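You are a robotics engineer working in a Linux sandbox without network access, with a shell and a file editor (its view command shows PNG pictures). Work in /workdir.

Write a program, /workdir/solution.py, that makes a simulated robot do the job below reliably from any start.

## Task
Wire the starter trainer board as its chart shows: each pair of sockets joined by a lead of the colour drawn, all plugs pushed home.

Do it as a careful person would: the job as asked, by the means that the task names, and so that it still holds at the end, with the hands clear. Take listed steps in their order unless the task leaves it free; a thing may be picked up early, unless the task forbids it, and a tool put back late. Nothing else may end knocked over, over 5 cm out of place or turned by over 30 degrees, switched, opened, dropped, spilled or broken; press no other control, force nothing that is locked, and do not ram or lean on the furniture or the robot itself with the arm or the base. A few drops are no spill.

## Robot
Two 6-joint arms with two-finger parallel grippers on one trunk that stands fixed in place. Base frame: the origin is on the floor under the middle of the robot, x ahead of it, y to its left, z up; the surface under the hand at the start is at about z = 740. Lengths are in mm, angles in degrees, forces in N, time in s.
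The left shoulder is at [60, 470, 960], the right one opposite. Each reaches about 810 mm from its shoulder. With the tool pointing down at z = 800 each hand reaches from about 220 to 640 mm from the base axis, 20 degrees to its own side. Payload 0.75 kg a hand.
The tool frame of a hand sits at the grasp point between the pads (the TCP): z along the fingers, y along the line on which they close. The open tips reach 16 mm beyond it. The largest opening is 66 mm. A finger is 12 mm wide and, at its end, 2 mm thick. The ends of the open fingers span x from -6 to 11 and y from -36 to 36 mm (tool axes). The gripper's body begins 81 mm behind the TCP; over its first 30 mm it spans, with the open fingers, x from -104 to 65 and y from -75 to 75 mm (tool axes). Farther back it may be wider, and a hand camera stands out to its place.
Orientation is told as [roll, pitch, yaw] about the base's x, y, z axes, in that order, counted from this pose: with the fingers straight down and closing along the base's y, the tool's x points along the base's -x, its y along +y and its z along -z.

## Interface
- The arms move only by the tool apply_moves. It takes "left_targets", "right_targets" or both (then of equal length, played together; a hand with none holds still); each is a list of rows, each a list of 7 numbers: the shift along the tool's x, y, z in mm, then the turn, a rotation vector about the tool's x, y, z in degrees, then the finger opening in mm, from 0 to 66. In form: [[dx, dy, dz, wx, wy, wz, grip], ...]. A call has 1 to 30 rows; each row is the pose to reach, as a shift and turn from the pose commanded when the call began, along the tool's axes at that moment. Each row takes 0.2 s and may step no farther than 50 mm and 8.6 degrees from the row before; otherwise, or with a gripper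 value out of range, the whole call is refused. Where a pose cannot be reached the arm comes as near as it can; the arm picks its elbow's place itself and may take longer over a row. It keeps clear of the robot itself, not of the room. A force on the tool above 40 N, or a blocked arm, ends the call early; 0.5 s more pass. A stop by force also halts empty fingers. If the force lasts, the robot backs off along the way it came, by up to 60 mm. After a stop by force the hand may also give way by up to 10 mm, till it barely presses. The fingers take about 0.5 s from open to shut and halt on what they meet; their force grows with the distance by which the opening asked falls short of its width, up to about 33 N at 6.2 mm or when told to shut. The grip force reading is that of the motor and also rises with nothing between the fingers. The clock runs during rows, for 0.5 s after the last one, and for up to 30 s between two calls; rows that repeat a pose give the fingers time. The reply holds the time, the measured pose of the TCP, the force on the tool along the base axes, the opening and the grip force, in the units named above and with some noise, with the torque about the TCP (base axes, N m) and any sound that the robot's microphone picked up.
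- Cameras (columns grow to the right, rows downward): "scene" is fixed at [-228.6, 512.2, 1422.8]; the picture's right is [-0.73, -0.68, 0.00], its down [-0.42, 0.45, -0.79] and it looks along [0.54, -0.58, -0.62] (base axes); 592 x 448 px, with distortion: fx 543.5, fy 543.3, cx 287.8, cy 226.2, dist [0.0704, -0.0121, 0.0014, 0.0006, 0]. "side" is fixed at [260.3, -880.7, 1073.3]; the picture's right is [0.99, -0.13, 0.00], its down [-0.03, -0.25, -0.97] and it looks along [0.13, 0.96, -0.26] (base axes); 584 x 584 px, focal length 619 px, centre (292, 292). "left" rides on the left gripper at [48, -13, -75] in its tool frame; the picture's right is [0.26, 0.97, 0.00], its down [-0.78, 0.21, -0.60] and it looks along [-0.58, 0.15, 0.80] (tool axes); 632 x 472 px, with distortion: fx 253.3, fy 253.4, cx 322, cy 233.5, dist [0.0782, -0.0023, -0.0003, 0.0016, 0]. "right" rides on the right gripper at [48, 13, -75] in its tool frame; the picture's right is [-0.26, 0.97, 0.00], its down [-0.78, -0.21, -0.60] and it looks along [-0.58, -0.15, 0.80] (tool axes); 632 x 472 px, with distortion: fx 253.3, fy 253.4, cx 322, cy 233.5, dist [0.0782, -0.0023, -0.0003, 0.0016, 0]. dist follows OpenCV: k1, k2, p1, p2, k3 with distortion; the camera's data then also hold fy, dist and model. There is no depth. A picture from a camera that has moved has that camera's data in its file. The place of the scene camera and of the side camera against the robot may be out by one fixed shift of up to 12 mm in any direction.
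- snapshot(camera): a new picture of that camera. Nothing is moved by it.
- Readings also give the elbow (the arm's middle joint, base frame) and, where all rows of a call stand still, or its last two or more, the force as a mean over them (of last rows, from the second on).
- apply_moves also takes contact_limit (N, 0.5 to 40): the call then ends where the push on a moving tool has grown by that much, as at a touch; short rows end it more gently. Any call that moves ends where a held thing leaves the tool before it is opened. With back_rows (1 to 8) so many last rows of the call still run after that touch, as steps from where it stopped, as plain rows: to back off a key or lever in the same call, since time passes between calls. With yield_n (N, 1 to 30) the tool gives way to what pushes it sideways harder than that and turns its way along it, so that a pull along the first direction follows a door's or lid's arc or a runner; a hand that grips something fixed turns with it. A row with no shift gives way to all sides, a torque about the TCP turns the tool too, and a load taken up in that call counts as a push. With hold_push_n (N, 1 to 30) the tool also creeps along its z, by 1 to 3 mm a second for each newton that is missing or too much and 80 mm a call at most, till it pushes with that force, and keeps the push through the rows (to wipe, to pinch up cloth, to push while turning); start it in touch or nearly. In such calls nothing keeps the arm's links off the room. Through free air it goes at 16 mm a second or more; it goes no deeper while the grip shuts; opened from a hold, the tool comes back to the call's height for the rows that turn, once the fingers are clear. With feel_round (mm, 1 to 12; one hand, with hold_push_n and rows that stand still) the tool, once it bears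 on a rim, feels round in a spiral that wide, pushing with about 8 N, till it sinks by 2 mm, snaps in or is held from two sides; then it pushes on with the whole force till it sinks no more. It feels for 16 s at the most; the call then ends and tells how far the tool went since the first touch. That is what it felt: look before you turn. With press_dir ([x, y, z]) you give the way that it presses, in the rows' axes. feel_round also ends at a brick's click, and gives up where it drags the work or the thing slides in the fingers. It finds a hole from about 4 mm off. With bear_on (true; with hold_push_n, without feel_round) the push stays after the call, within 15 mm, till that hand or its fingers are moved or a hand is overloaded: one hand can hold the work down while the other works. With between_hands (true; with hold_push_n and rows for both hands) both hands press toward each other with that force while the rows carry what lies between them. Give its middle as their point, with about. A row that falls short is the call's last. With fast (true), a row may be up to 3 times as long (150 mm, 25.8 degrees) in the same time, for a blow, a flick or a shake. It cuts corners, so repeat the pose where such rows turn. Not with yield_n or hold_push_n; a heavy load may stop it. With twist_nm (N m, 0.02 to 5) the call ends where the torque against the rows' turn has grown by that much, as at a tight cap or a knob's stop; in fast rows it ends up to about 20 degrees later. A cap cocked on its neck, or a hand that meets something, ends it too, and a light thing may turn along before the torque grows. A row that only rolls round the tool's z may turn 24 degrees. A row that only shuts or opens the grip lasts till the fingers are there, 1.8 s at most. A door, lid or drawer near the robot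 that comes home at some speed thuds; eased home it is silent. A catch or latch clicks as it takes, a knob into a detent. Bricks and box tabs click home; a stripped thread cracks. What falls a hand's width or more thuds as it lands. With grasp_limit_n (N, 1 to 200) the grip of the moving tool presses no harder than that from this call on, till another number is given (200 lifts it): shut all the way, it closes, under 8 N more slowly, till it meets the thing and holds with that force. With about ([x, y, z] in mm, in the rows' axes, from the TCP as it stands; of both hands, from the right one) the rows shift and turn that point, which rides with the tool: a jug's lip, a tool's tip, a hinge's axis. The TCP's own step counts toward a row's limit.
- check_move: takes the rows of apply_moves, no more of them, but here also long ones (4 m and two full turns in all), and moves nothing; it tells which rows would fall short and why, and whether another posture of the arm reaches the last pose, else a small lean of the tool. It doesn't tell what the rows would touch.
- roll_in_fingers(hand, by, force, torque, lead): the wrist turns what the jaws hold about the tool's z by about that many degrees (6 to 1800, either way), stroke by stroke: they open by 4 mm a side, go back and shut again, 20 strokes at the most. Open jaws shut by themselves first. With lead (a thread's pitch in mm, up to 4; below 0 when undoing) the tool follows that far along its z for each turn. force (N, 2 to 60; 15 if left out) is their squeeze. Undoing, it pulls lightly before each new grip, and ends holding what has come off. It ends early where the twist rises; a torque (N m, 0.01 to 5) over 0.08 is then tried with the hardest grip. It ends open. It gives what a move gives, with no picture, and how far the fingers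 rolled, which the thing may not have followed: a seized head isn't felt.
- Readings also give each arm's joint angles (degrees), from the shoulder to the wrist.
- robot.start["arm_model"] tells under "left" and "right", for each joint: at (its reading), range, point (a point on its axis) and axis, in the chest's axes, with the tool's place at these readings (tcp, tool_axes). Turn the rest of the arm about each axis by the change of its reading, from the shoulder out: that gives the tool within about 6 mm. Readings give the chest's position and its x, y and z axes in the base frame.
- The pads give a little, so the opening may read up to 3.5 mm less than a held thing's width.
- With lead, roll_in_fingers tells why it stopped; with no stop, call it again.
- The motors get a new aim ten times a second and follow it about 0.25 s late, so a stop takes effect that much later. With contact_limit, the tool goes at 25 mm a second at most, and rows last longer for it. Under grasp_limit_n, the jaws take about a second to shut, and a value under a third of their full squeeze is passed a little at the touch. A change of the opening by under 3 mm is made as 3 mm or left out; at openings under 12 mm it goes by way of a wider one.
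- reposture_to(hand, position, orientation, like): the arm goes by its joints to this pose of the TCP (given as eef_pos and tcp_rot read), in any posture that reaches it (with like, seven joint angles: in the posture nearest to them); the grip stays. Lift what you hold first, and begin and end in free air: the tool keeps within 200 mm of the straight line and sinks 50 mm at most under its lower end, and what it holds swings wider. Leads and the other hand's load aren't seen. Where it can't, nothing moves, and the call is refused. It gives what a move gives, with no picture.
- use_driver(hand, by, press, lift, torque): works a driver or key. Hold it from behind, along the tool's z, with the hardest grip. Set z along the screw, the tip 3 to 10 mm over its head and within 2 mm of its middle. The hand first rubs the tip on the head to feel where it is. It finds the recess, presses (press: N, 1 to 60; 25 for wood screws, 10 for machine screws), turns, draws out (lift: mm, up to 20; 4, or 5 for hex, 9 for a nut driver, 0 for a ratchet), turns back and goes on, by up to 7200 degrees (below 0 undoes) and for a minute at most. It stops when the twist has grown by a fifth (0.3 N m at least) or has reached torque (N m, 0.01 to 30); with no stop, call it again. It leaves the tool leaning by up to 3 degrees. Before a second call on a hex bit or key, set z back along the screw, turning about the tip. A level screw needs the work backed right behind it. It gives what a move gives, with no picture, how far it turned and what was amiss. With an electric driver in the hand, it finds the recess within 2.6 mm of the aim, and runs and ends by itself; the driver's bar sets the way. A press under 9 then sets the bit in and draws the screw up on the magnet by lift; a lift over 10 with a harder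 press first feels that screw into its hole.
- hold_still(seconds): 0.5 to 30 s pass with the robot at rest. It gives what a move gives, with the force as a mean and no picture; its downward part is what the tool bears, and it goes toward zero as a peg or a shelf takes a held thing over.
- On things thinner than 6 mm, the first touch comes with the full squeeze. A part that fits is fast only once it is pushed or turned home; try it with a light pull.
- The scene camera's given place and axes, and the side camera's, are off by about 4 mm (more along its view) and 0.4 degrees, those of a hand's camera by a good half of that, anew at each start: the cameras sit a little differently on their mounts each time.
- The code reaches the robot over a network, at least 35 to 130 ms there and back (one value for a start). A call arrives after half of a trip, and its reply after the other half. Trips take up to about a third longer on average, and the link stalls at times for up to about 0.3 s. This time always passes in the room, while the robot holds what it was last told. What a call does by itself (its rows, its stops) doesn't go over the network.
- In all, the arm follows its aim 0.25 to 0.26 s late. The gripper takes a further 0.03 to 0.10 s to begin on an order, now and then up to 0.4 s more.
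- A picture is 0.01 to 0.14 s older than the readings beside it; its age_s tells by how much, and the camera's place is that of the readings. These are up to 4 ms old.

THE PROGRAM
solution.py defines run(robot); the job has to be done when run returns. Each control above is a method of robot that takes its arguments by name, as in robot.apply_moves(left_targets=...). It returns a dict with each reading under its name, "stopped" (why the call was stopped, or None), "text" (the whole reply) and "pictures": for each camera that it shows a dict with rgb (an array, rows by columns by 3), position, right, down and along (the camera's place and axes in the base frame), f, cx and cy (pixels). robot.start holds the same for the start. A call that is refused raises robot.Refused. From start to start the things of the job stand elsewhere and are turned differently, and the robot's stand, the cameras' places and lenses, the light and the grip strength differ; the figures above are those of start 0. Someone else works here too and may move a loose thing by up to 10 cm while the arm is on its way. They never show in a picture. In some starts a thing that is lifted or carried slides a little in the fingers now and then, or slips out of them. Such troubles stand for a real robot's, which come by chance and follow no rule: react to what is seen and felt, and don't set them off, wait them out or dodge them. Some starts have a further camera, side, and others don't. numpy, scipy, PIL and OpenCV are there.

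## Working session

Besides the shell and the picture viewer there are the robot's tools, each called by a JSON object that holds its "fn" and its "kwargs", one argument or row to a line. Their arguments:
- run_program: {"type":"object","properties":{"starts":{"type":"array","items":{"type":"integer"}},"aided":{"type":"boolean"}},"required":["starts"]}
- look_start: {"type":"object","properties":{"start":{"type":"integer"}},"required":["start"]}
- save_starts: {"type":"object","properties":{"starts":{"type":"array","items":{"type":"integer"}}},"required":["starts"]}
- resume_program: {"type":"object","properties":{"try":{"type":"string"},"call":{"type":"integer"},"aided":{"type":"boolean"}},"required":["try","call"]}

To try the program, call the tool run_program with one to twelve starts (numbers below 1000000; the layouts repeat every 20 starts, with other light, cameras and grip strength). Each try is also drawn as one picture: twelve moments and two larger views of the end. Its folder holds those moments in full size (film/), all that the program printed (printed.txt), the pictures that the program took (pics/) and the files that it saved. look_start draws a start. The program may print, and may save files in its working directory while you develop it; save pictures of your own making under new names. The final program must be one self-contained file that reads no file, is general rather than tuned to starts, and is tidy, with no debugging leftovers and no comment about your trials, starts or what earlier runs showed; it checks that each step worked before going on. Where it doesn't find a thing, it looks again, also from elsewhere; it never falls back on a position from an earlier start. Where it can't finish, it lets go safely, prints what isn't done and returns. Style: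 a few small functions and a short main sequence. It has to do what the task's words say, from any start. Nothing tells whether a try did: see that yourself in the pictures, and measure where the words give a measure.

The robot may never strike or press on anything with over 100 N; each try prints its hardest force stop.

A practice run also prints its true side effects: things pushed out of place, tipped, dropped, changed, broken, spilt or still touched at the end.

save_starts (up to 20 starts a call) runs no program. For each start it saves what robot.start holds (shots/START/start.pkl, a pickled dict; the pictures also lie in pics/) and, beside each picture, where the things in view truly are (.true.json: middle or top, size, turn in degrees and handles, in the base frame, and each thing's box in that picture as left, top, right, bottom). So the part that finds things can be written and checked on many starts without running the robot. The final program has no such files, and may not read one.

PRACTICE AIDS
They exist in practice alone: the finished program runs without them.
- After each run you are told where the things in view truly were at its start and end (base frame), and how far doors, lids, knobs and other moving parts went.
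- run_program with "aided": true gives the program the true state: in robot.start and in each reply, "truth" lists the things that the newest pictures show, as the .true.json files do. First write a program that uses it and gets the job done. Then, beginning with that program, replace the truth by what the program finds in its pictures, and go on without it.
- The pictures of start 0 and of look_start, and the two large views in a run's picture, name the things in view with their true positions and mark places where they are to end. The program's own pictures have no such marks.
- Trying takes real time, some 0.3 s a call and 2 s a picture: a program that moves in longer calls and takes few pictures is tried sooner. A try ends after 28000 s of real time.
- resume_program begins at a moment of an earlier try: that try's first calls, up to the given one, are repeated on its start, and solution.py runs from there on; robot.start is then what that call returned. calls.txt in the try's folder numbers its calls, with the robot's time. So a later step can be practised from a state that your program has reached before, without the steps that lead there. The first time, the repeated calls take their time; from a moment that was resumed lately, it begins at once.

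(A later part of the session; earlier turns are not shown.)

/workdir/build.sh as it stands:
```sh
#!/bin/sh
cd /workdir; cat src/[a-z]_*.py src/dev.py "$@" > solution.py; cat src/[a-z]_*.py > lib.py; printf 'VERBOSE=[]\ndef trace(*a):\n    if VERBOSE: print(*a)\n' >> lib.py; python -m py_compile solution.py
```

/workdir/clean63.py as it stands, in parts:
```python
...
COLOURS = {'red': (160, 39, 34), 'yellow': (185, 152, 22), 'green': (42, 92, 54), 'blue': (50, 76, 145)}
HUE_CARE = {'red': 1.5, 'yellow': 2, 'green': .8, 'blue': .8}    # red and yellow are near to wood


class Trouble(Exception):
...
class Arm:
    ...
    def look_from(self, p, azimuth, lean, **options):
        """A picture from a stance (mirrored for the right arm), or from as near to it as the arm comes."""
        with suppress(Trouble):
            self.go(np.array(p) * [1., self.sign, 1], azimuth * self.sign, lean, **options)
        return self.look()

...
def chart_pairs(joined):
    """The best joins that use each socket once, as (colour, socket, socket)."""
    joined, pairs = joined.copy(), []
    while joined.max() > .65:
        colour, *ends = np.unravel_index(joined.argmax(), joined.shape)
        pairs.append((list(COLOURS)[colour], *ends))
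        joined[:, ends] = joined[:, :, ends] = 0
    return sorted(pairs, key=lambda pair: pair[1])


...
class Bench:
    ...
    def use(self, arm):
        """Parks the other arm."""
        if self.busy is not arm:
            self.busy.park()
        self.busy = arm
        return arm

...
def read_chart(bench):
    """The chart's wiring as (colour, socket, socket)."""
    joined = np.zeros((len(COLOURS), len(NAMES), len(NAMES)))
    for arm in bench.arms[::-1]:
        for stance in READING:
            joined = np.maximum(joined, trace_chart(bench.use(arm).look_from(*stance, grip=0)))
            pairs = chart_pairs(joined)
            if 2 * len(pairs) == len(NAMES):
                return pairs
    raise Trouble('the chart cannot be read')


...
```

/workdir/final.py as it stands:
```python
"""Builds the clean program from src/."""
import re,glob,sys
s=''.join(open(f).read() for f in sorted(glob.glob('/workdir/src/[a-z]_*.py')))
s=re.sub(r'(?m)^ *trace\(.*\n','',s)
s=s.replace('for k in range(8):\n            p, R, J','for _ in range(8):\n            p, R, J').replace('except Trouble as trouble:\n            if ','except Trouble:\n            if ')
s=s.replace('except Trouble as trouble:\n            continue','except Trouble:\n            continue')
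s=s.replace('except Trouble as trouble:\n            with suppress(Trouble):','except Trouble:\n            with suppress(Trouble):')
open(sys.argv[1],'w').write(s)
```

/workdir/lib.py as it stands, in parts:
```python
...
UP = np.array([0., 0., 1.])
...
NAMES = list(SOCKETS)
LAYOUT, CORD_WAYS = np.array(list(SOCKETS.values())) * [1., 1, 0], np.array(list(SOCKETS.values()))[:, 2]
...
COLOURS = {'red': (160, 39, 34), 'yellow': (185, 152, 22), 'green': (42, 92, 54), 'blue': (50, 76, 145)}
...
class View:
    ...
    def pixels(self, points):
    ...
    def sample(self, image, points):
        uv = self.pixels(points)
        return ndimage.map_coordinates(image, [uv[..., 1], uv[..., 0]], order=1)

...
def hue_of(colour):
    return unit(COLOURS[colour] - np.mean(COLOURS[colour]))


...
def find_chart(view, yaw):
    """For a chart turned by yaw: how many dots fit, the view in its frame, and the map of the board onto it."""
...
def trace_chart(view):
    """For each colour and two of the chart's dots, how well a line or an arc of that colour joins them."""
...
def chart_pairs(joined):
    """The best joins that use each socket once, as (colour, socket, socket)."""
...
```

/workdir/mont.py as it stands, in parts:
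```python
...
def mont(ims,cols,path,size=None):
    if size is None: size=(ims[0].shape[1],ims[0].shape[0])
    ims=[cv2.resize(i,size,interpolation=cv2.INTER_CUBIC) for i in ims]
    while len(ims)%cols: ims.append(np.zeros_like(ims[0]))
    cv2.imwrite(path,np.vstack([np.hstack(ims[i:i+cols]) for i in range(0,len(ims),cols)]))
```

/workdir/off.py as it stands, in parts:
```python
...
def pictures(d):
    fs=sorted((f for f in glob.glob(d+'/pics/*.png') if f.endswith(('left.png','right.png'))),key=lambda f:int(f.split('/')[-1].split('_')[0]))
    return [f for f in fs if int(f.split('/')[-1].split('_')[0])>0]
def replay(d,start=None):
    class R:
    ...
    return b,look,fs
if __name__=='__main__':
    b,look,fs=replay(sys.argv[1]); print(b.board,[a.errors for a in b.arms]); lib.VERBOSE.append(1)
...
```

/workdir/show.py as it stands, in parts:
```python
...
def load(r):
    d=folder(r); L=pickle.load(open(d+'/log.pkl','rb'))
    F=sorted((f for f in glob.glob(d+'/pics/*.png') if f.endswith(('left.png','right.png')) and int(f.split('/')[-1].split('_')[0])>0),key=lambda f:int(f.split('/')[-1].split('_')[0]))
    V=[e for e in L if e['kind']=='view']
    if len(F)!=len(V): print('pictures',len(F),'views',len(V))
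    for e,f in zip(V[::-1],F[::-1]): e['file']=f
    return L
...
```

```bash
cd /workdir && cat > t10.py <<'E'
from off import *
TRUE={(k,*sorted((NAMES.index(a),NAMES.index(c)))) for k,a,c in ((0,'+A','97'),(0,'+B','95'),(3,'0A','X2'),(3,'A2','0B'),(2,'98','X1'),(1,'96','1'),(1,'2','3'),(1,'4','A1'))}
def report(j):
    order=np.dstack(np.unravel_index(np.argsort(-j.ravel()),j.shape))[0]
    false=[(list(COLOURS)[k][0],NAMES[a],NAMES[c],round(j[k,a,c].item(),2)) for k,a,c in order[:14] if (k,a,c) not in TRUE]
    return round(min(j[t] for t in TRUE).item(),2),false[:4]
if __name__=='__main__':
    b,look,fs=replay(sys.argv[1])
    for f in fs[18:26]: print(report(trace_chart(look(f)[1])))
    v=look(fs[18])[1]
    rgb = cv2.GaussianBlur(v.rgb.astype(np.float32), (0, 0), .6)
    tints = rgb / (cv2.dilate(rgb, np.ones((13, 13))) + 5) @ np.array([hue_of(colour) for colour in COLOURS]).T
    inks = np.clip(tints / .07, 0, 1) * (tints == tints.max(2, keepdims=True))
    im=(inks@np.array([[0,0,255],[0,255,255],[0,255,0],[255,0,0]])).astype(np.uint8)
    from mont import mont
    mont([v.rgb[:240,150:500,::-1].copy(),im[:240,150:500]],2,'v/a.png',(875,600))
E
python t10.py keep/063_start719
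```

```text
(0.81, [('r', '96', '98', 0.96), ('r', '95', '98', 0.94), ('r', '96', '95', 0.89), ('r', 'A1', 'A2', 0.88)])
(0.84, [('y', '1', '3', 0.77), ('r', '+A', '0A', 0.76), ('r', '+A', '+B', 0.73), ('y', '1', '2', 0.72)])
(0.81, [('y', '1', '3', 0.8), ('r', '+A', '+B', 0.77), ('y', '97', '98', 0.76), ('r', '+A', '0A', 0.75)])
(0.84, [('y', '1', '3', 0.81), ('r', '95', '98', 0.79), ('r', '+A', '+B', 0.78), ('r', '+A', '0A', 0.77)])
(0.85, [('y', '1', '3', 0.8), ('r', '+A', '0A', 0.75), ('y', '1', '2', 0.73), ('r', '+A', '+B', 0.69)])
(0.82, [('r', '96', '98', 0.92), ('r', 'A1', 'A2', 0.89), ('r', '95', '98', 0.89), ('r', '96', '95', 0.87)])
(0.85, [('y', '1', '3', 0.79), ('r', '+A', '0A', 0.76), ('y', '1', '2', 0.74), ('y', '96', '98', 0.73)])
(0.83, [('r', 'A1', 'A2', 0.93), ('r', '4', '3', 0.89), ('r', '96', '98', 0.86), ('r', '95', '98', 0.86)])
```

View /workdir/v/a.png

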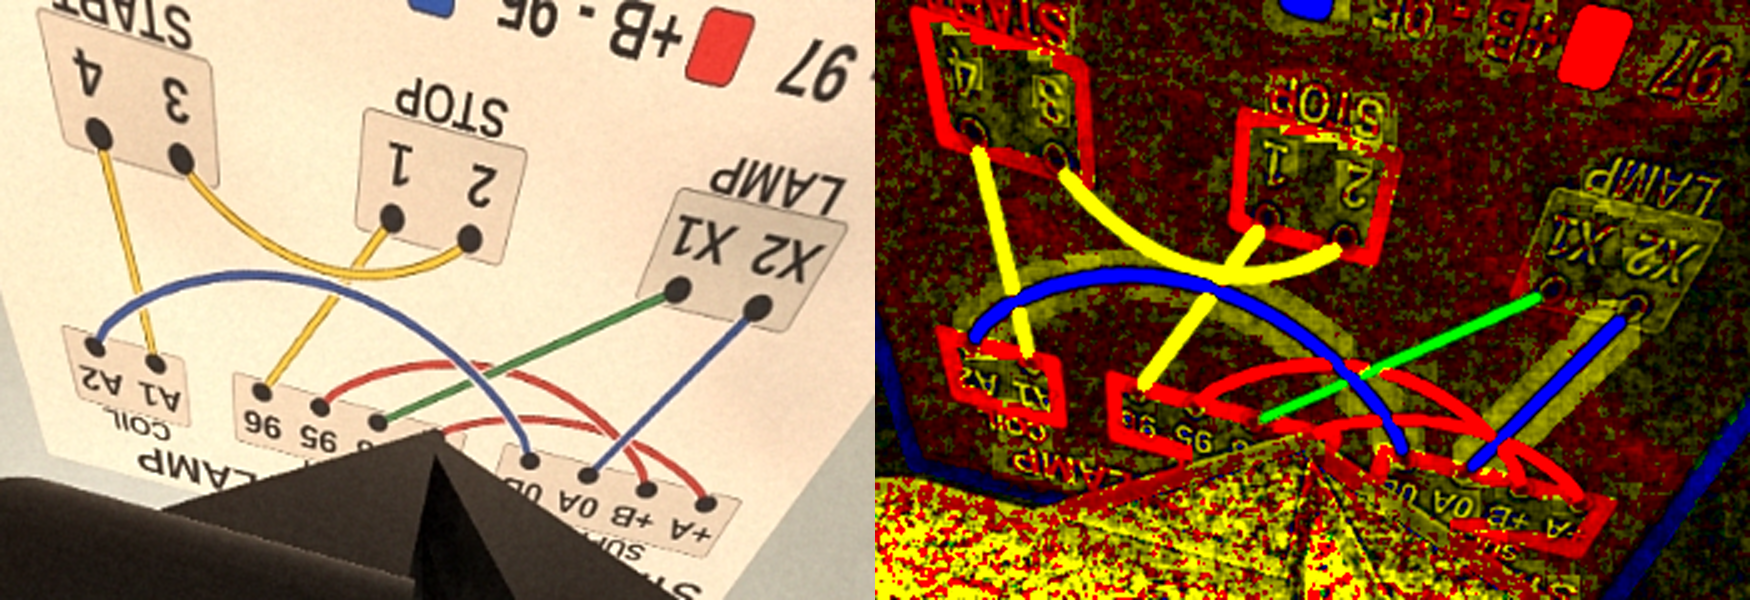

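```bash
cd /workdir && cat > t11.py <<'E'
from off import *
from multiprocessing import Pool
def one(d):
    try:
        b,look,fs=replay(d,'719'); out=[]
        for f in fs[18:26]:
            arm,v=look(f)
            if v.R[2,2]<-.6 or abs(v.pos[1])>200: break
            count,view,onto=max((find_chart(v,yaw) for yaw in range(-35,36,5)),key=lambda found:found[0])
            out.append((f,count,view,onto))
        return out
    except Exception as e: print(d,repr(e)); return []
if __name__=='__main__':
    ds=[d for r in ('048','049','059','063') for d in sorted(glob.glob(f'runs/{r}_*')) if len(glob.glob(d+'/pics/*.png'))>22]
    with Pool(4) as p: out=sum(p.map(one,ds),[])
    pickle.dump(out,open('charts.pkl','wb')); print(len(ds),len(out),[int(o[1]) for o in out])
E
nproc; OMP_NUM_THREADS=1 timeout 560 python t11.py
```

```text
2
32 38 [16, 15, 16, 16, 15, 14, 16, 15, 16, 15, 15, 15, 16, 16, 16, 16, 16, 16, 16, 14, 15, 14, 12, 16, 16, 14, 13, 16, 16, 15, 15, 15, 15, 13, 16, 16, 14, 16]
```

```bash
cd /workdir && cat > t12.py <<'E'
from t10 import *
C=pickle.load(open('charts.pkl','rb'))
H=np.array([hue_of(c) for c in COLOURS])
t=np.linspace(.08,.92,30)[:,None]; bows=np.arange(-90.,91)[:,None,None]*4*t*(1-t)*[1,0,0]
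def curve(onto,a,b):
    c=(LAYOUT[a]*t+LAYOUT[b]*(1-t)+bows+UP)@onto.T; return c/c[...,2:]-UP
def tints_of(rgb):
    rgb=cv2.GaussianBlur(rgb.astype(np.float32),(0,0),.6)
    return rgb/(cv2.dilate(rgb,np.ones((13,13)))+5)@H.T
if __name__=='__main__':
    M={k:[] for k in range(4)}
    for f,n,v,onto in C:
        T=tints_of(v.rgb)
        for k,a,b in TRUE:
            P=curve(onto,a,b); s=v.sample(T[...,k],P); i=np.clip(s,0,.2).mean(1).argmax()
            M[k].append([np.median(v.sample(T[...,j],P[i])) for j in range(4)]+[np.percentile(s[i],25)])
    for k in M:
        m=np.array(M[k]); print(list(COLOURS)[k],'median tint',np.percentile(m[:,k],[0,10,50,100]),'q25',np.percentile(m[:,4],[0,10,50,100]),'all',np.median(m[:,:4],0))
    print(H@H.T)
E
python t12.py
```

```text
red median tint [0.16 0.18 0.22 0.31] q25 [0.11 0.12 0.15 0.24] all [ 0.22  0.15 -0.14 -0.17]
yellow median tint [0.25 0.29 0.35 0.52] q25 [0.19 0.24 0.31 0.51] all [ 0.24  0.35  0.03 -0.35]
green median tint [0.06 0.09 0.12 0.17] q25 [0.06 0.08 0.12 0.16] all [-0.07  0.03  0.12 -0.02]
blue median tint [0.07 0.13 0.16 0.23] q25 [0.06 0.08 0.1  0.21] all [-0.12 -0.16 -0.01  0.16]
[[ 1.    0.68 -0.66 -0.74]
 [ 0.68  1.    0.1  -1.  ]
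 [-0.66  0.1   1.   -0.02]
 [-0.74 -1.   -0.02  1.  ]]
```

```bash
cd /workdir && cat > t13.py <<'E'
from t12 import *
import copy
rng=np.random.default_rng(1)
def old(rgb):
    T=tints_of(rgb); return np.clip(T/.07,0,1)*(T==T.max(2,keepdims=True))
def mk(full,lo,size=13,add=5):
    def f(rgb):
        rgb=cv2.GaussianBlur(rgb.astype(np.float32),(0,0),.6)
        T=rgb/(cv2.morphologyEx(rgb,cv2.MORPH_CLOSE,np.ones((size,size)))+add)@H.T
        return np.clip((T/full-lo)/(1-lo),0,1)*(T==T.max(2,keepdims=True))
    return f
V={'old':old,'close':mk(.07,0),'close per':mk(np.array([.14,.2,.07,.08]),0,13,15),'ramp':mk(np.array([.14,.2,.07,.08]),.3,13,15),'ramp2':mk(np.array([.12,.18,.06,.07]),.4,13,20)}
def aug(rgb,k):
    if k==0: return rgb
    x=(rgb/255.)**2.2*rng.uniform(.5,1.6)*rng.uniform(.85,1.15,3); x=np.clip(x,0,1)**(1/2.2)*255
    x=cv2.GaussianBlur(x,(0,0),rng.uniform(.3,.8)); g=x.mean(2,keepdims=True); x=g+(x-g)*rng.uniform(.8,1.1)
    return np.clip(x+rng.normal(0,rng.uniform(0,4),x.shape),0,255).astype(np.uint8)
res={n:[] for n in V}
for f,n,v,onto in C:
    pairs=list(combinations(range(16),2)); UV=np.array([v.pixels(curve(onto,a,b)[::2]) for a,b in pairs]).astype(np.float32).reshape(-1,30,2)
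    for k in range(3):
        rgb=aug(v.rgb,k)
        for name,fn in V.items():
            s=cv2.remap(fn(rgb).astype(np.float32),UV[...,0],UV[...,1],cv2.INTER_LINEAR).mean(1).reshape(120,-1,4).max(1)
            j=np.zeros((4,16,16))
            for (a,b),x in zip(pairs,s): j[:,a,b]=x
            tr=min(j[t] for t in TRUE); jj=j.copy()
            for t_ in TRUE: jj[t_]=0
            best={e:j[t] for t in TRUE for e in t[1:]}
            marg=min(max(best[a],best[b])-jj[:,a,b].max() for a,b in pairs)
            ok={(list(COLOURS).index(c),a,b) for c,a,b in chart_pairs(j)}==TRUE
            res[name].append((k,tr,jj.max(),marg,ok))
for name,r in res.items():
    r=np.array(r)
    for sel in (r[:,0]==0,r[:,0]>0):
        q=r[sel]; print(f'{name:10}','true',np.percentile(q[:,1],[0,10,50]),'false',np.percentile(q[:,2],[50,90,100]),'margin',np.percentile(q[:,3],[0,10,50]),'ok',q[:,4].mean().round(2))
E
timeout 570 python t13.py
```

```text
old        true [0.81 0.82 0.84] false [0.78 0.8  0.96] margin [-0.02  0.12  0.2 ] ok 0.97
old        true [0.58 0.78 0.84] false [0.8  0.88 1.  ] margin [-0.12  0.06  0.18] ok 0.95
close      true [0.76 0.83 0.84] false [0.78 0.8  0.82] margin [0.09 0.15 0.2 ] ok 1.0
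close      true [0.59 0.78 0.84] false [0.79 0.81 0.85] margin [0.06 0.14 0.19] ok 0.99
close per  true [0.75 0.78 0.8 ] false [0.72 0.73 0.74] margin [0.14 0.18 0.22] ok 1.0
close per  true [0.57 0.74 0.79] false [0.72 0.74 0.78] margin [0.1  0.15 0.21] ok 0.95
ramp       true [0.64 0.75 0.77] false [0.69 0.7  0.71] margin [0.15 0.19 0.21] ok 0.97
ramp       true [0.45 0.71 0.77] false [0.69 0.71 0.75] margin [0.1  0.17 0.21] ok 0.93
ramp2      true [0.66 0.77 0.78] false [0.69 0.71 0.73] margin [0.14 0.19 0.21] ok 1.0
ramp2      true [0.42 0.73 0.78] false [0.7  0.72 0.77] margin [0.13 0.17 0.21] ok 0.93
```

```bash
cd /workdir && python - <<'E'
p='src/c_vision.py'; s=open(p).read()
s=s.replace('''    tints = rgb / (cv2.dilate(rgb, np.ones((13, 13))) + 5) @ np.array([hue_of(colour) for colour in COLOURS]).T
    inks = np.clip(tints / .07, 0, 1) * (tints == tints.max(2, keepdims=True))
''','''    paper = cv2.morphologyEx(rgb, cv2.MORPH_CLOSE, np.ones((13, 13))) + 15
    tints = rgb / paper @ np.array([hue_of(colour) for colour in COLOURS]).T
    inks = np.clip(tints / [FULL_INK[colour] for colour in COLOURS], 0, 1) * (tints == tints.max(2, keepdims=True))
''')
s=s.replace('''    joined, pairs = joined.copy(), []
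    while joined.max() > .65:''','''    joined, pairs = joined / max(joined.max(), 1), []
    while joined.max() > .5:''')
open(p,'w').write(s)
p='src/a_geom.py'; s=open(p).read()
s=s.replace('''# red and yellow are near to wood
''','''# red and yellow are near to wood
FULL_INK = {'red': .14, 'yellow': .2, 'green': .07, 'blue': .08}    # the tint of a line on the chart
''')
open(p,'w').write(s)
p='src/d_job.py'; s=open(p).read()
s=s.replace('''            joined = np.maximum(joined, trace_chart(bench.use(arm).look_from(*stance, grip=0)))
''','''            joined += trace_chart(bench.use(arm).look_from(*stance, grip=0))
''')
open(p,'w').write(s)
E
./build.sh; cp clean63.py solution.py
sed -i "s/^V={.*/V={'close per':mk(np.array([.14,.2,.07,.08]),0,13,15)}/; s/for k in range(3)/for k in range(10)/" t13.py && timeout 500 python t13.py; python t10.py keep/063_start719
```

```text
close per  true [0.75 0.78 0.8 ] false [0.72 0.73 0.74] margin [0.14 0.18 0.22] ok 1.0
close per  true [0.44 0.74 0.79] false [0.73 0.75 0.78] margin [0.09 0.15 0.21] ok 0.99
(0.81, [('r', '+A', '0A', 0.72), ('y', '1', '3', 0.69), ('r', '+A', '+B', 0.67), ('y', '1', '2', 0.65)])
(0.81, [('r', '+A', '0A', 0.73), ('r', '+A', '+B', 0.68), ('y', '1', '3', 0.67), ('y', '1', '2', 0.65)])
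(0.75, [('r', '+A', '0A', 0.72), ('y', '1', '3', 0.7), ('r', '+A', '+B', 0.67), ('y', '1', '2', 0.65)])
(0.82, [('r', '+A', '0A', 0.73), ('y', '1', '3', 0.69), ('y', '1', '2', 0.67), ('r', '+A', '+B', 0.66)])
(0.8, [('r', '+A', '0A', 0.72), ('y', '1', '3', 0.71), ('y', '1', '2', 0.67), ('r', '+A', '+B', 0.66)])
(0.8, [('r', '+A', '0A', 0.7), ('y', '1', '3', 0.7), ('y', '1', '2', 0.67), ('r', '+A', '+B', 0.66)])
(0.8, [('r', '+A', '0A', 0.71), ('y', '1', '3', 0.7), ('y', '1', '2', 0.66), ('r', '+A', '+B', 0.66)])
(0.81, [('r', '+A', '0A', 0.72), ('y', '1', '3', 0.71), ('r', '+A', '+B', 0.68), ('y', '1', '2', 0.66)])
```

```bash
cd /workdir && python - <<'E'
s=open('t13.py').read()
s=s.replace("            res[name]","            if not ok: print(f[5:17],len(chart_pairs(j)),[(c,NAMES[a],NAMES[b]) for c,a,b in chart_pairs(j) if (list(COLOURS).index(c),a,b) not in TRUE])\n            res[name]")
open('t13.py','w').write(s)
E
timeout 500 python t13.py; python final.py solution.py && cp solution.py clean64.py && awk 'length>120' solution.py; python -c "import solution"; diff clean63.py clean64.py
```

```text
063_start719 7 []
063_start722 7 []
close per  true [0.75 0.78 0.8 ] false [0.72 0.73 0.74] margin [0.14 0.18 0.22] ok 1.0
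close per  true [0.44 0.74 0.79] false [0.73 0.75 0.78] margin [0.09 0.15 0.21] ok 0.99
30a31
> FULL_INK = {'red': .14, 'yellow': .2, 'green': .07, 'blue': .08}    # the tint of a line on the chart
444,445c445,447
<     tints = rgb / (cv2.dilate(rgb, np.ones((13, 13))) + 5) @ np.array([hue_of(colour) for colour in COLOURS]).T
<     inks = np.clip(tints / .07, 0, 1) * (tints == tints.max(2, keepdims=True))
---
>     paper = cv2.morphologyEx(rgb, cv2.MORPH_CLOSE, np.ones((13, 13))) + 15
>     tints = rgb / paper @ np.array([hue_of(colour) for colour in COLOURS]).T
>     inks = np.clip(tints / [FULL_INK[colour] for colour in COLOURS], 0, 1) * (tints == tints.max(2, keepdims=True))
458,459c460,461
<     joined, pairs = joined.copy(), []
<     while joined.max() > .65:
---
>     joined, pairs = joined / max(joined.max(), 1), []
>     while joined.max() > .5:
688c690
<             joined = np.maximum(joined, trace_chart(bench.use(arm).look_from(*stance, grip=0)))
---
>             joined += trace_chart(bench.use(arm).look_from(*stance, grip=0))
```

{"fn": "run_program", "kwargs": {
  "starts": [719,730,731,732,733,734,735,736,737,738,739,740]
}}

```text
start 719: the program ran to its end; ended at 997 s after 754 calls; force stops 0; side effects: none; picture: runs/065_start719/film.png
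truly, at the start (base frame, mm): red patch lead middle [237.0, 323.0, 750.0]; red banana plug middle [219.0, 220.0, 769.0], turned 180.0 degrees; red banana plug middle [255.0, 220.0, 769.0], turned 180.0 degrees; red patch lead middle [309.0, 323.0, 750.0]; red banana plug middle [291.0, 220.0, 769.0], turned 180.0 degrees; red banana plug middle [327.0, 220.0, 769.0], turned 180.0 degrees; blue patch lead middle [381.0, 323.0, 750.0]; blue banana plug middle [363.0, 220.0, 769.0], turned 180.0 degrees; blue banana plug middle [399.0, 220.0, 769.0], turned 180.0 degrees; green patch lead middle [453.0, 323.0, 750.0]; green banana plug middle [435.0, 220.0, 769.0], turned 180.0 degrees; green banana plug middle [471.0, 220.0, 769.0], turned 180.0 degrees; yellow patch lead middle [237.0, -323.0, 750.0]; yellow banana plug middle [219.0, -220.0, 769.0], turned 0.0 degrees; yellow banana plug middle [255.0, -220.0, 769.0], turned 0.0 degrees; yellow patch lead middle [309.0, -323.0, 750.0]
truly, at the end (base frame, mm): red patch lead middle [285.0, 113.0, 766.0]; red banana plug middle [374.0, 18.0, 785.0], turned -104.0 degrees; red banana plug middle [374.0, 148.0, 785.0], turned -138.0 degrees; red patch lead middle [283.0, 29.0, 775.0]; red banana plug middle [374.0, -38.0, 785.0], turned -73.0 degrees; red banana plug middle [374.0, 120.0, 785.0], turned -45.0 degrees; blue patch lead middle [360.0, 177.0, 785.0]; blue banana plug middle [270.0, 125.0, 785.0], turned 159.0 degrees; blue banana plug middle [374.0, 92.0, 785.0], turned -153.0 degrees; green patch lead middle [372.0, 128.0, 785.0]; green banana plug middle [270.0, 95.0, 785.0], turned 111.0 degrees; green banana plug middle [374.0, -10.0, 785.0], turned 150.0 degrees; yellow patch lead middle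 [268.0, -125.0, 765.0]; yellow banana plug middle [270.0, -15.0, 785.0], turned -28.0 degrees; yellow banana plug middle [374.0, -66.0, 785.0], turned -46.0 degrees; yellow patch lead middle [298.0, -209.0, 770.0]

start 730: the program ran to its end; ended at 1413 s after 1080 calls; force stops 6, the hardest at 53 N; side effects: none; picture: runs/065_start730/film.png
truly, at the start (base frame, mm): red patch lead middle [237.0, 323.0, 750.0]; red banana plug middle [219.0, 220.0, 769.0], turned 180.0 degrees; red banana plug middle [255.0, 220.0, 769.0], turned 180.0 degrees; red patch lead middle [309.0, 323.0, 750.0]; red banana plug middle [291.0, 220.0, 769.0], turned 180.0 degrees; red banana plug middle [327.0, 220.0, 769.0], turned 180.0 degrees; blue patch lead middle [381.0, 323.0, 750.0]; blue banana plug middle [363.0, 220.0, 769.0], turned 180.0 degrees; blue banana plug middle [399.0, 220.0, 769.0], turned 180.0 degrees; green patch lead middle [453.0, 323.0, 750.0]; green banana plug middle [435.0, 220.0, 769.0], turned 180.0 degrees; green banana plug middle [471.0, 220.0, 769.0], turned 180.0 degrees; yellow patch lead middle [237.0, -323.0, 750.0]; yellow banana plug middle [219.0, -220.0, 769.0], turned 0.0 degrees; yellow banana plug middle [255.0, -220.0, 769.0], turned 0.0 degrees; yellow patch lead middle [309.0, -323.0, 750.0]
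truly, at the end (base frame, mm): red patch lead middle [242.0, 322.0, 750.0]; red banana plug middle [219.0, 220.0, 769.0], turned -180.0 degrees; red banana plug middle [256.0, 219.0, 769.0], turned 173.0 degrees; red patch lead middle [309.0, 323.0, 750.0]; red banana plug middle [290.0, 220.0, 769.0], turned 180.0 degrees; red banana plug middle [327.0, 220.0, 769.0], turned 180.0 degrees; blue patch lead middle [383.0, 323.0, 750.0]; blue banana plug middle [363.0, 220.0, 769.0], turned 177.0 degrees; blue banana plug middle [399.0, 220.0, 769.0], turned 180.0 degrees; green patch lead middle [452.0, 323.0, 750.0]; green banana plug middle [435.0, 220.0, 769.0], turned 178.0 degrees; green banana plug middle [471.0, 220.0, 769.0], turned -176.0 degrees; yellow patch lead middle [268.0, -125.0, 766.0]; yellow banana plug middle [270.0, -15.0, 785.0], turned -26.0 degrees; yellow banana plug middle [374.0, -66.0, 785.0], turned -46.0 degrees; yellow patch lead middle [297.0, -208.0, 770.0]
Not done: the blue plug for socket 0B; it is not in its socket, or does not go home.
Not done: the yellow plug for socket 2; it is not in its socket, or does not go home.
Not done: the red plug for socket 97; it is not in its socket, or does not go home.
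Not done: the red plug for socket +A; it is not in its socket, or does not go home.
Not done: the red plug for socket 95; it is not in its socket, or does not go home.
Not done: the red plug for socket +B; it is not in its socket, or does not go home.
Not done: the blue plug for socket X2; it is not in its socket, or does not go home.
Not done: the blue plug for socket 0A; it is not in its socket, or does not go home.
Not done: the green plug for socket X1; it is not in its socket, or does not go home.
Not done: the green plug for socket 98; it is not in its socket, or does not go home.
Not done: no plug is seen in socket 97.
Not done: no plug is seen in socket +A.
Not done: no plug is seen in socket 95.
Not done: no plug is seen in socket +B.
Not done: no plug is seen in socket X2.
Not done: no plug is seen in socket 0A.
Not done: no plug is seen in socket X1.
Not done: no plug is seen in socket 98.

start 731: the program ran to its end; ended at 978 s after 730 calls; force stops 0; side effects: none; picture: runs/065_start731/film.png
truly, at the start (base frame, mm): red patch lead middle [237.0, 323.0, 750.0]; red banana plug middle [219.0, 220.0, 769.0], turned 180.0 degrees; red banana plug middle [255.0, 220.0, 769.0], turned 180.0 degrees; red patch lead middle [309.0, 323.0, 750.0]; red banana plug middle [291.0, 220.0, 769.0], turned 180.0 degrees; red banana plug middle [327.0, 220.0, 769.0], turned 180.0 degrees; blue patch lead middle [381.0, 323.0, 750.0]; blue banana plug middle [363.0, 220.0, 769.0], turned 180.0 degrees; blue banana plug middle [399.0, 220.0, 769.0], turned 180.0 degrees; green patch lead middle [453.0, 323.0, 750.0]; green banana plug middle [435.0, 220.0, 769.0], turned 180.0 degrees; green banana plug middle [471.0, 220.0, 769.0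], turned 180.0 degrees; yellow patch lead middle [237.0, -323.0, 750.0]; yellow banana plug middle [219.0, -220.0, 769.0], turned 0.0 degrees; yellow banana plug middle [255.0, -220.0, 769.0], turned 0.0 degrees; yellow patch lead middle [309.0, -323.0, 750.0]
truly, at the end (base frame, mm): red patch lead middle [282.0, 109.0, 766.0]; red banana plug middle [374.0, 18.0, 785.0], turned -102.0 degrees; red banana plug middle [374.0, 148.0, 785.0], turned -126.0 degrees; red patch lead middle [287.0, 29.0, 776.0]; red banana plug middle [374.0, -38.0, 785.0], turned -74.0 degrees; red banana plug middle [374.0, 120.0, 785.0], turned -33.0 degrees; blue patch lead middle [359.0, 187.0, 783.0]; blue banana plug middle [270.0, 125.0, 785.0], turned 157.0 degrees; blue banana plug middle [374.0, 92.0, 785.0], turned -152.0 degrees; green patch lead middle [370.0, 129.0, 779.0]; green banana plug middle [270.0, 95.0, 785.0], turned 121.0 degrees; green banana plug middle [374.0, -10.0, 785.0], turned 152.0 degrees; yellow patch lead middle [261.0, -118.0, 766.0]; yellow banana plug middle [270.0, -15.0, 785.0], turned -44.0 degrees; yellow banana plug middle [374.0, -66.0, 785.0], turned -48.0 degrees; yellow patch lead middle [297.0, -207.0, 770.0]

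start 732: the program ran to its end; ended at 979 s after 697 calls; force stops 0; side effects: none; picture: runs/065_start732/film.png
truly, at the start (base frame, mm): red patch lead middle [237.0, 323.0, 750.0]; red banana plug middle [219.0, 220.0, 769.0], turned -180.0 degrees; red banana plug middle [255.0, 220.0, 769.0], turned 180.0 degrees; red patch lead middle [309.0, 323.0, 750.0]; red banana plug middle [291.0, 220.0, 769.0], turned -180.0 degrees; red banana plug middle [327.0, 220.0, 769.0], turned 180.0 degrees; blue patch lead middle [381.0, 323.0, 750.0]; blue banana plug middle [363.0, 220.0, 769.0], turned -180.0 degrees; blue banana plug middle [399.0, 220.0, 769.0], turned 180.0 degrees; green patch lead middle [453.0, 323.0, 750.0]; green banana plug middle [435.0, 220.0, 769.0], turned -180.0 degrees; green banana plug middle [471.0, 220.0, 769.0], turned 180.0 degrees; yellow patch lead middle [237.0, -323.0, 750.0]; yellow banana plug middle [219.0, -220.0, 769.0], turned 0.0 degrees; yellow banana plug middle [255.0, -220.0, 769.0], turned 0.0 degrees; yellow patch lead middle [309.0, -323.0, 750.0]
truly, at the end (base frame, mm): red patch lead middle [282.0, 108.0, 766.0]; red banana plug middle [374.0, 18.0, 785.0], turned -98.0 degrees; red banana plug middle [374.0, 148.0, 785.0], turned -128.0 degrees; red patch lead middle [285.0, 29.0, 775.0]; red banana plug middle [374.0, -38.0, 785.0], turned -74.0 degrees; red banana plug middle [374.0, 120.0, 785.0], turned -37.0 degrees; blue patch lead middle [357.0, 189.0, 780.0]; blue banana plug middle [270.0, 125.0, 785.0], turned 158.0 degrees; blue banana plug middle [374.0, 92.0, 785.0], turned -153.0 degrees; green patch lead middle [368.0, 129.0, 777.0]; green banana plug middle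 [270.0, 95.0, 785.0], turned 120.0 degrees; green banana plug middle [374.0, -10.0, 785.0], turned 151.0 degrees; yellow patch lead middle [273.0, -128.0, 766.0]; yellow banana plug middle [270.0, -15.0, 785.0], turned -18.0 degrees; yellow banana plug middle [374.0, -66.0, 785.0], turned -47.0 degrees; yellow patch lead middle [296.0, -208.0, 770.0]

start 733: the program ran to its end; ended at 996 s after 730 calls; force stops 0; side effects: none; picture: runs/065_start733/film.png
truly, at the start (base frame, mm): red patch lead middle [237.0, 323.0, 750.0]; red banana plug middle [219.0, 220.0, 769.0], turned -180.0 degrees; red banana plug middle [255.0, 220.0, 769.0], turned 180.0 degrees; red patch lead middle [309.0, 323.0, 750.0]; red banana plug middle [291.0, 220.0, 769.0], turned -180.0 degrees; red banana plug middle [327.0, 220.0, 769.0], turned 180.0 degrees; blue patch lead middle [381.0, 323.0, 750.0]; blue banana plug middle [363.0, 220.0, 769.0], turned -180.0 degrees; blue banana plug middle [399.0, 220.0, 769.0], turned 180.0 degrees; green patch lead middle [453.0, 323.0, 750.0]; green banana plug middle [435.0, 220.0, 769.0], turned -180.0 degrees; green banana plug middle [471.0, 220.0, 769.0], turned 180.0 degrees; yellow patch lead middle [237.0, -323.0, 750.0]; yellow banana plug middle [219.0, -220.0, 769.0], turned 0.0 degrees; yellow banana plug middle [255.0, -220.0, 769.0], turned 0.0 degrees; yellow patch lead middle [309.0, -323.0, 750.0]
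truly, at the end (base frame, mm): red patch lead middle [286.0, 113.0, 766.0]; red banana plug middle [374.0, 18.0, 785.0], turned -102.0 degrees; red banana plug middle [374.0, 148.0, 785.0], turned -139.0 degrees; red patch lead middle [286.0, 28.0, 775.0]; red banana plug middle [374.0, -38.0, 785.0], turned -72.0 degrees; red banana plug middle [374.0, 120.0, 785.0], turned -36.0 degrees; blue patch lead middle [360.0, 178.0, 786.0]; blue banana plug middle [270.0, 125.0, 785.0], turned 158.0 degrees; blue banana plug middle [374.0, 92.0, 785.0], turned -152.0 degrees; green patch lead middle [371.0, 129.0, 785.0]; green banana plug middle [270.0, 95.0, 785.0], turned 121.0 degrees; green banana plug middle [374.0, -10.0, 785.0], turned 151.0 degrees; yellow patch lead middle [269.0, -126.0, 766.0]; yellow banana plug middle [270.0, -15.0, 785.0], turned -20.0 degrees; yellow banana plug middle [374.0, -66.0, 785.0], turned -46.0 degrees; yellow patch lead middle [295.0, -208.0, 770.0]

start 734: the program ran to its end; ended at 940 s after 693 calls; force stops 0; side effects: none; picture: runs/065_start734/film.png
truly, at the start (base frame, mm): red patch lead middle [237.0, 323.0, 750.0]; red banana plug middle [219.0, 220.0, 769.0], turned 180.0 degrees; red banana plug middle [255.0, 220.0, 769.0], turned 180.0 degrees; red patch lead middle [309.0, 323.0, 750.0]; red banana plug middle [291.0, 220.0, 769.0], turned 180.0 degrees; red banana plug middle [327.0, 220.0, 769.0], turned 180.0 degrees; blue patch lead middle [381.0, 323.0, 750.0]; blue banana plug middle [363.0, 220.0, 769.0], turned 180.0 degrees; blue banana plug middle [399.0, 220.0, 769.0], turned 180.0 degrees; green patch lead middle [453.0, 323.0, 750.0]; green banana plug middle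 [435.0, 220.0, 769.0], turned 180.0 degrees; green banana plug middle [471.0, 220.0, 769.0], turned 180.0 degrees; yellow patch lead middle [237.0, -323.0, 750.0]; yellow banana plug middle [219.0, -220.0, 769.0], turned 0.0 degrees; yellow banana plug middle [255.0, -220.0, 769.0], turned 0.0 degrees; yellow patch lead middle [309.0, -323.0, 750.0]
truly, at the end (base frame, mm): red patch lead middle [282.0, 107.0, 766.0]; red banana plug middle [374.0, 18.0, 785.0], turned -98.0 degrees; red banana plug middle [374.0, 148.0, 785.0], turned -127.0 degrees; red patch lead middle [287.0, 28.0, 775.0]; red banana plug middle [374.0, -38.0, 785.0], turned -74.0 degrees; red banana plug middle [374.0, 120.0, 785.0], turned -34.0 degrees; blue patch lead middle [359.0, 187.0, 783.0]; blue banana plug middle [270.0, 125.0, 785.0], turned 159.0 degrees; blue banana plug middle [374.0, 91.0, 785.0], turned -153.0 degrees; green patch lead middle [370.0, 129.0, 780.0]; green banana plug middle [270.0, 95.0, 785.0], turned 122.0 degrees; green banana plug middle [374.0, -10.0, 785.0], turned 147.0 degrees; yellow patch lead middle [262.0, -119.0, 765.0]; yellow banana plug middle [270.0, -15.0, 785.0], turned -43.0 degrees; yellow banana plug middle [374.0, -66.0, 785.0], turned -45.0 degrees; yellow patch lead middle [298.0, -208.0, 770.0]

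start 735: the program ran to its end; ended at 1041 s after 767 calls; force stops 0; side effects: none; picture: runs/065_start735/film.png
truly, at the start (base frame, mm): red patch lead middle [237.0, 323.0, 750.0]; red banana plug middle [219.0, 220.0, 769.0], turned -180.0 degrees; red banana plug middle [255.0, 220.0, 769.0], turned 180.0 degrees; red patch lead middle [309.0, 323.0, 750.0]; red banana plug middle [291.0, 220.0, 769.0], turned -180.0 degrees; red banana plug middle [327.0, 220.0, 769.0], turned 180.0 degrees; blue patch lead middle [381.0, 323.0, 750.0]; blue banana plug middle [363.0, 220.0, 769.0], turned -180.0 degrees; blue banana plug middle [399.0, 220.0, 769.0], turned 180.0 degrees; green patch lead middle [453.0, 323.0, 750.0]; green banana plug middle [435.0, 220.0, 769.0], turned -180.0 degrees; green banana plug middle [471.0, 220.0, 769.0], turned 180.0 degrees; yellow patch lead middle [237.0, -323.0, 750.0]; yellow banana plug middle [219.0, -220.0, 769.0], turned 0.0 degrees; yellow banana plug middle [255.0, -220.0, 769.0], turned 0.0 degrees; yellow patch lead middle [309.0, -323.0, 750.0]
truly, at the end (base frame, mm): red patch lead middle [280.0, 101.0, 766.0]; red banana plug middle [374.0, 18.0, 785.0], turned -88.0 degrees; red banana plug middle [374.0, 148.0, 785.0], turned -121.0 degrees; red patch lead middle [287.0, 28.0, 776.0]; red banana plug middle [374.0, -38.0, 785.0], turned -74.0 degrees; red banana plug middle [374.0, 120.0, 785.0], turned -33.0 degrees; blue patch lead middle [355.0, 189.0, 779.0]; blue banana plug middle [270.0, 125.0, 785.0], turned 161.0 degrees; blue banana plug middle [374.0, 92.0, 785.0], turned -152.0 degrees; green patch lead middle [367.0, 130.0, 776.0]; green banana plug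 middle [270.0, 95.0, 785.0], turned 124.0 degrees; green banana plug middle [374.0, -10.0, 785.0], turned 154.0 degrees; yellow patch lead middle [272.0, -128.0, 766.0]; yellow banana plug middle [270.0, -15.0, 785.0], turned -17.0 degrees; yellow banana plug middle [374.0, -66.0, 785.0], turned -47.0 degrees; yellow patch lead middle [298.0, -207.0, 770.0]

start 736: the program ran to its end; ended at 1090 s after 792 calls; force stops 0; side effects: none; picture: runs/065_start736/film.png
truly, at the start (base frame, mm): red patch lead middle [237.0, 323.0, 750.0]; red banana plug middle [219.0, 220.0, 769.0], turned 180.0 degrees; red banana plug middle [255.0, 220.0, 769.0], turned 180.0 degrees; red patch lead middle [309.0, 323.0, 750.0]; red banana plug middle [291.0, 220.0, 769.0], turned 180.0 degrees; red banana plug middle [327.0, 220.0, 769.0], turned 180.0 degrees; blue patch lead middle [381.0, 323.0, 750.0]; blue banana plug middle [363.0, 220.0, 769.0], turned 180.0 degrees; blue banana plug middle [399.0, 220.0, 769.0], turned 180.0 degrees; green patch lead middle [453.0, 323.0, 750.0]; green banana plug middle [435.0, 220.0, 769.0], turned 180.0 degrees; green banana plug middle [471.0, 220.0, 769.0], turned 180.0 degrees; yellow patch lead middle [237.0, -323.0, 750.0]; yellow banana plug middle [219.0, -220.0, 769.0], turned 0.0 degrees; yellow banana plug middle [255.0, -220.0, 769.0], turned 0.0 degrees; yellow patch lead middle [309.0, -323.0, 750.0]
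truly, at the end (base frame, mm): red patch lead middle [286.0, 113.0, 766.0]; red banana plug middle [374.0, 18.0, 785.0], turned -101.0 degrees; red banana plug middle [374.0, 148.0, 785.0], turned -140.0 degrees; red patch lead middle [284.0, 29.0, 775.0]; red banana plug middle [374.0, -38.0, 785.0], turned -74.0 degrees; red banana plug middle [374.0, 120.0, 785.0], turned -39.0 degrees; blue patch lead middle [360.0, 179.0, 786.0]; blue banana plug middle [270.0, 125.0, 785.0], turned 158.0 degrees; blue banana plug middle [374.0, 92.0, 785.0], turned -150.0 degrees; green patch lead middle [371.0, 129.0, 784.0]; green banana plug middle [270.0, 95.0, 785.0], turned 122.0 degrees; green banana plug middle [374.0, -10.0, 785.0], turned 150.0 degrees; yellow patch lead middle [269.0, -125.0, 766.0]; yellow banana plug middle [270.0, -15.0, 785.0], turned -22.0 degrees; yellow banana plug middle [374.0, -66.0, 785.0], turned -46.0 degrees; yellow patch lead middle [297.0, -208.0, 770.0]

start 737: the program ran to its end; ended at 961 s after 722 calls; force stops 0; side effects: none; picture: runs/065_start737/film.png
truly, at the start (base frame, mm): red patch lead middle [237.0, 323.0, 750.0]; red banana plug middle [219.0, 220.0, 769.0], turned 180.0 degrees; red banana plug middle [255.0, 220.0, 769.0], turned 180.0 degrees; red patch lead middle [309.0, 323.0, 750.0]; red banana plug middle [291.0, 220.0, 769.0], turned 180.0 degrees; red banana plug middle [327.0, 220.0, 769.0], turned 180.0 degrees; blue patch lead middle [381.0, 323.0, 750.0]; blue banana plug middle [363.0, 220.0, 769.0], turned 180.0 degrees; blue banana plug middle [399.0, 220.0, 769.0], turned 180.0 degrees; green patch lead middle [453.0, 323.0, 750.0]; green banana plug middle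 [435.0, 220.0, 769.0], turned 180.0 degrees; green banana plug middle [471.0, 220.0, 769.0], turned 180.0 degrees; yellow patch lead middle [237.0, -323.0, 750.0]; yellow banana plug middle [219.0, -220.0, 769.0], turned 0.0 degrees; yellow banana plug middle [255.0, -220.0, 769.0], turned 0.0 degrees; yellow patch lead middle [309.0, -323.0, 750.0]
truly, at the end (base frame, mm): red patch lead middle [283.0, 112.0, 766.0]; red banana plug middle [374.0, 18.0, 785.0], turned -102.0 degrees; red banana plug middle [374.0, 148.0, 785.0], turned -132.0 degrees; red patch lead middle [286.0, 28.0, 777.0]; red banana plug middle [374.0, -38.0, 785.0], turned -72.0 degrees; red banana plug middle [374.0, 120.0, 785.0], turned -34.0 degrees; blue patch lead middle [359.0, 187.0, 785.0]; blue banana plug middle [270.0, 125.0, 785.0], turned 158.0 degrees; blue banana plug middle [374.0, 92.0, 785.0], turned -151.0 degrees; green patch lead middle [372.0, 129.0, 780.0]; green banana plug middle [270.0, 95.0, 785.0], turned 122.0 degrees; green banana plug middle [374.0, -10.0, 785.0], turned 150.0 degrees; yellow patch lead middle [270.0, -126.0, 766.0]; yellow banana plug middle [270.0, -15.0, 785.0], turned -24.0 degrees; yellow banana plug middle [374.0, -66.0, 785.0], turned -49.0 degrees; yellow patch lead middle [295.0, -208.0, 771.0]

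start 738: the program ran to its end; ended at 1086 s after 809 calls; force stops 0; side effects: none; picture: runs/065_start738/film.png
truly, at the start (base frame, mm): red patch lead middle [237.0, 323.0, 750.0]; red banana plug middle [219.0, 220.0, 769.0], turned 180.0 degrees; red banana plug middle [255.0, 220.0, 769.0], turned 180.0 degrees; red patch lead middle [309.0, 323.0, 750.0]; red banana plug middle [291.0, 220.0, 769.0], turned 180.0 degrees; red banana plug middle [327.0, 220.0, 769.0], turned 180.0 degrees; blue patch lead middle [381.0, 323.0, 750.0]; blue banana plug middle [363.0, 220.0, 769.0], turned 180.0 degrees; blue banana plug middle [399.0, 220.0, 769.0], turned 180.0 degrees; green patch lead middle [453.0, 323.0, 750.0]; green banana plug middle [435.0, 220.0, 769.0], turned 180.0 degrees; green banana plug middle [471.0, 220.0, 769.0], turned 180.0 degrees; yellow patch lead middle [237.0, -323.0, 750.0]; yellow banana plug middle [219.0, -220.0, 769.0], turned 0.0 degrees; yellow banana plug middle [255.0, -220.0, 769.0], turned 0.0 degrees; yellow patch lead middle [309.0, -323.0, 750.0]
truly, at the end (base frame, mm): red patch lead middle [283.0, 111.0, 766.0]; red banana plug middle [374.0, 18.0, 785.0], turned -105.0 degrees; red banana plug middle [374.0, 148.0, 785.0], turned -129.0 degrees; red patch lead middle [286.0, 29.0, 777.0]; red banana plug middle [374.0, -38.0, 785.0], turned -75.0 degrees; red banana plug middle [374.0, 120.0, 785.0], turned -32.0 degrees; blue patch lead middle [359.0, 188.0, 784.0]; blue banana plug middle [270.0, 125.0, 785.0], turned 156.0 degrees; blue banana plug middle [374.0, 92.0, 785.0], turned -152.0 degrees; green patch lead middle [370.0, 129.0, 781.0]; green banana plug middle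 [270.0, 95.0, 785.0], turned 119.0 degrees; green banana plug middle [374.0, -10.0, 785.0], turned 150.0 degrees; yellow patch lead middle [268.0, -124.0, 765.0]; yellow banana plug middle [270.0, -15.0, 785.0], turned -29.0 degrees; yellow banana plug middle [374.0, -66.0, 785.0], turned -46.0 degrees; yellow patch lead middle [297.0, -208.0, 771.0]

start 739: the program ran to its end; ended at 936 s after 714 calls; force stops 0; side effects: none; picture: runs/065_start739/film.png
truly, at the start (base frame, mm): red patch lead middle [237.0, 323.0, 750.0]; red banana plug middle [219.0, 220.0, 769.0], turned 180.0 degrees; red banana plug middle [255.0, 220.0, 769.0], turned 180.0 degrees; red patch lead middle [309.0, 323.0, 750.0]; red banana plug middle [291.0, 220.0, 769.0], turned 180.0 degrees; red banana plug middle [327.0, 220.0, 769.0], turned 180.0 degrees; blue patch lead middle [381.0, 323.0, 750.0]; blue banana plug middle [363.0, 220.0, 769.0], turned 180.0 degrees; blue banana plug middle [399.0, 220.0, 769.0], turned 180.0 degrees; green patch lead middle [453.0, 323.0, 750.0]; green banana plug middle [435.0, 220.0, 769.0], turned 180.0 degrees; green banana plug middle [471.0, 220.0, 769.0], turned 180.0 degrees; yellow patch lead middle [237.0, -323.0, 750.0]; yellow banana plug middle [219.0, -220.0, 769.0], turned 0.0 degrees; yellow banana plug middle [255.0, -220.0, 769.0], turned 0.0 degrees; yellow patch lead middle [309.0, -323.0, 750.0]
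truly, at the end (base frame, mm): red patch lead middle [286.0, 112.0, 766.0]; red banana plug middle [374.0, 18.0, 785.0], turned -97.0 degrees; red banana plug middle [374.0, 148.0, 785.0], turned -139.0 degrees; red patch lead middle [287.0, 28.0, 775.0]; red banana plug middle [374.0, -38.0, 785.0], turned -72.0 degrees; red banana plug middle [374.0, 120.0, 785.0], turned -31.0 degrees; blue patch lead middle [360.0, 182.0, 786.0]; blue banana plug middle [270.0, 125.0, 785.0], turned 157.0 degrees; blue banana plug middle [374.0, 92.0, 785.0], turned -153.0 degrees; green patch lead middle [370.0, 129.0, 783.0]; green banana plug middle [270.0, 95.0, 785.0], turned 121.0 degrees; green banana plug middle [374.0, -10.0, 785.0], turned 151.0 degrees; yellow patch lead middle [271.0, -127.0, 766.0]; yellow banana plug middle [270.0, -15.0, 785.0], turned -17.0 degrees; yellow banana plug middle [374.0, -66.0, 785.0], turned -46.0 degrees; yellow patch lead middle [299.0, -207.0, 770.0]

start 740: the program ran to its end; ended at 938 s after 702 calls; force stops 0; side effects: none; picture: runs/065_start740/film.png
truly, at the start (base frame, mm): red patch lead middle [237.0, 323.0, 750.0]; red banana plug middle [219.0, 220.0, 769.0], turned -180.0 degrees; red banana plug middle [255.0, 220.0, 769.0], turned 180.0 degrees; red patch lead middle [309.0, 323.0, 750.0]; red banana plug middle [291.0, 220.0, 769.0], turned -180.0 degrees; red banana plug middle [327.0, 220.0, 769.0], turned 180.0 degrees; blue patch lead middle [381.0, 323.0, 750.0]; blue banana plug middle [363.0, 220.0, 769.0], turned -180.0 degrees; blue banana plug middle [399.0, 220.0, 769.0], turned 180.0 degrees; green patch lead middle [453.0, 323.0, 750.0]; green banana plug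 middle [435.0, 220.0, 769.0], turned -180.0 degrees; green banana plug middle [471.0, 220.0, 769.0], turned 180.0 degrees; yellow patch lead middle [237.0, -323.0, 750.0]; yellow banana plug middle [219.0, -220.0, 769.0], turned 0.0 degrees; yellow banana plug middle [255.0, -220.0, 769.0], turned 0.0 degrees; yellow patch lead middle [309.0, -323.0, 750.0]
truly, at the end (base frame, mm): red patch lead middle [282.0, 110.0, 766.0]; red banana plug middle [374.0, 18.0, 785.0], turned -103.0 degrees; red banana plug middle [374.0, 148.0, 785.0], turned -128.0 degrees; red patch lead middle [286.0, 28.0, 775.0]; red banana plug middle [374.0, -38.0, 785.0], turned -74.0 degrees; red banana plug middle [374.0, 120.0, 785.0], turned -33.0 degrees; blue patch lead middle [357.0, 189.0, 783.0]; blue banana plug middle [270.0, 125.0, 785.0], turned 159.0 degrees; blue banana plug middle [374.0, 92.0, 785.0], turned -151.0 degrees; green patch lead middle [368.0, 130.0, 779.0]; green banana plug middle [270.0, 95.0, 785.0], turned 123.0 degrees; green banana plug middle [374.0, -10.0, 785.0], turned 150.0 degrees; yellow patch lead middle [270.0, -126.0, 766.0]; yellow banana plug middle [270.0, -15.0, 785.0], turned -20.0 degrees; yellow banana plug middle [374.0, -66.0, 785.0], turned -47.0 degrees; yellow patch lead middle [298.0, -207.0, 771.0]
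```

{"fn": "save_starts", "kwargs": {
  "starts": [730]
}}

```text
shots/730: start.pkl, pics/000_scene.true.json, pics/000_right.true.json, pics/000_left.true.json, pics/000_side.true.json
```

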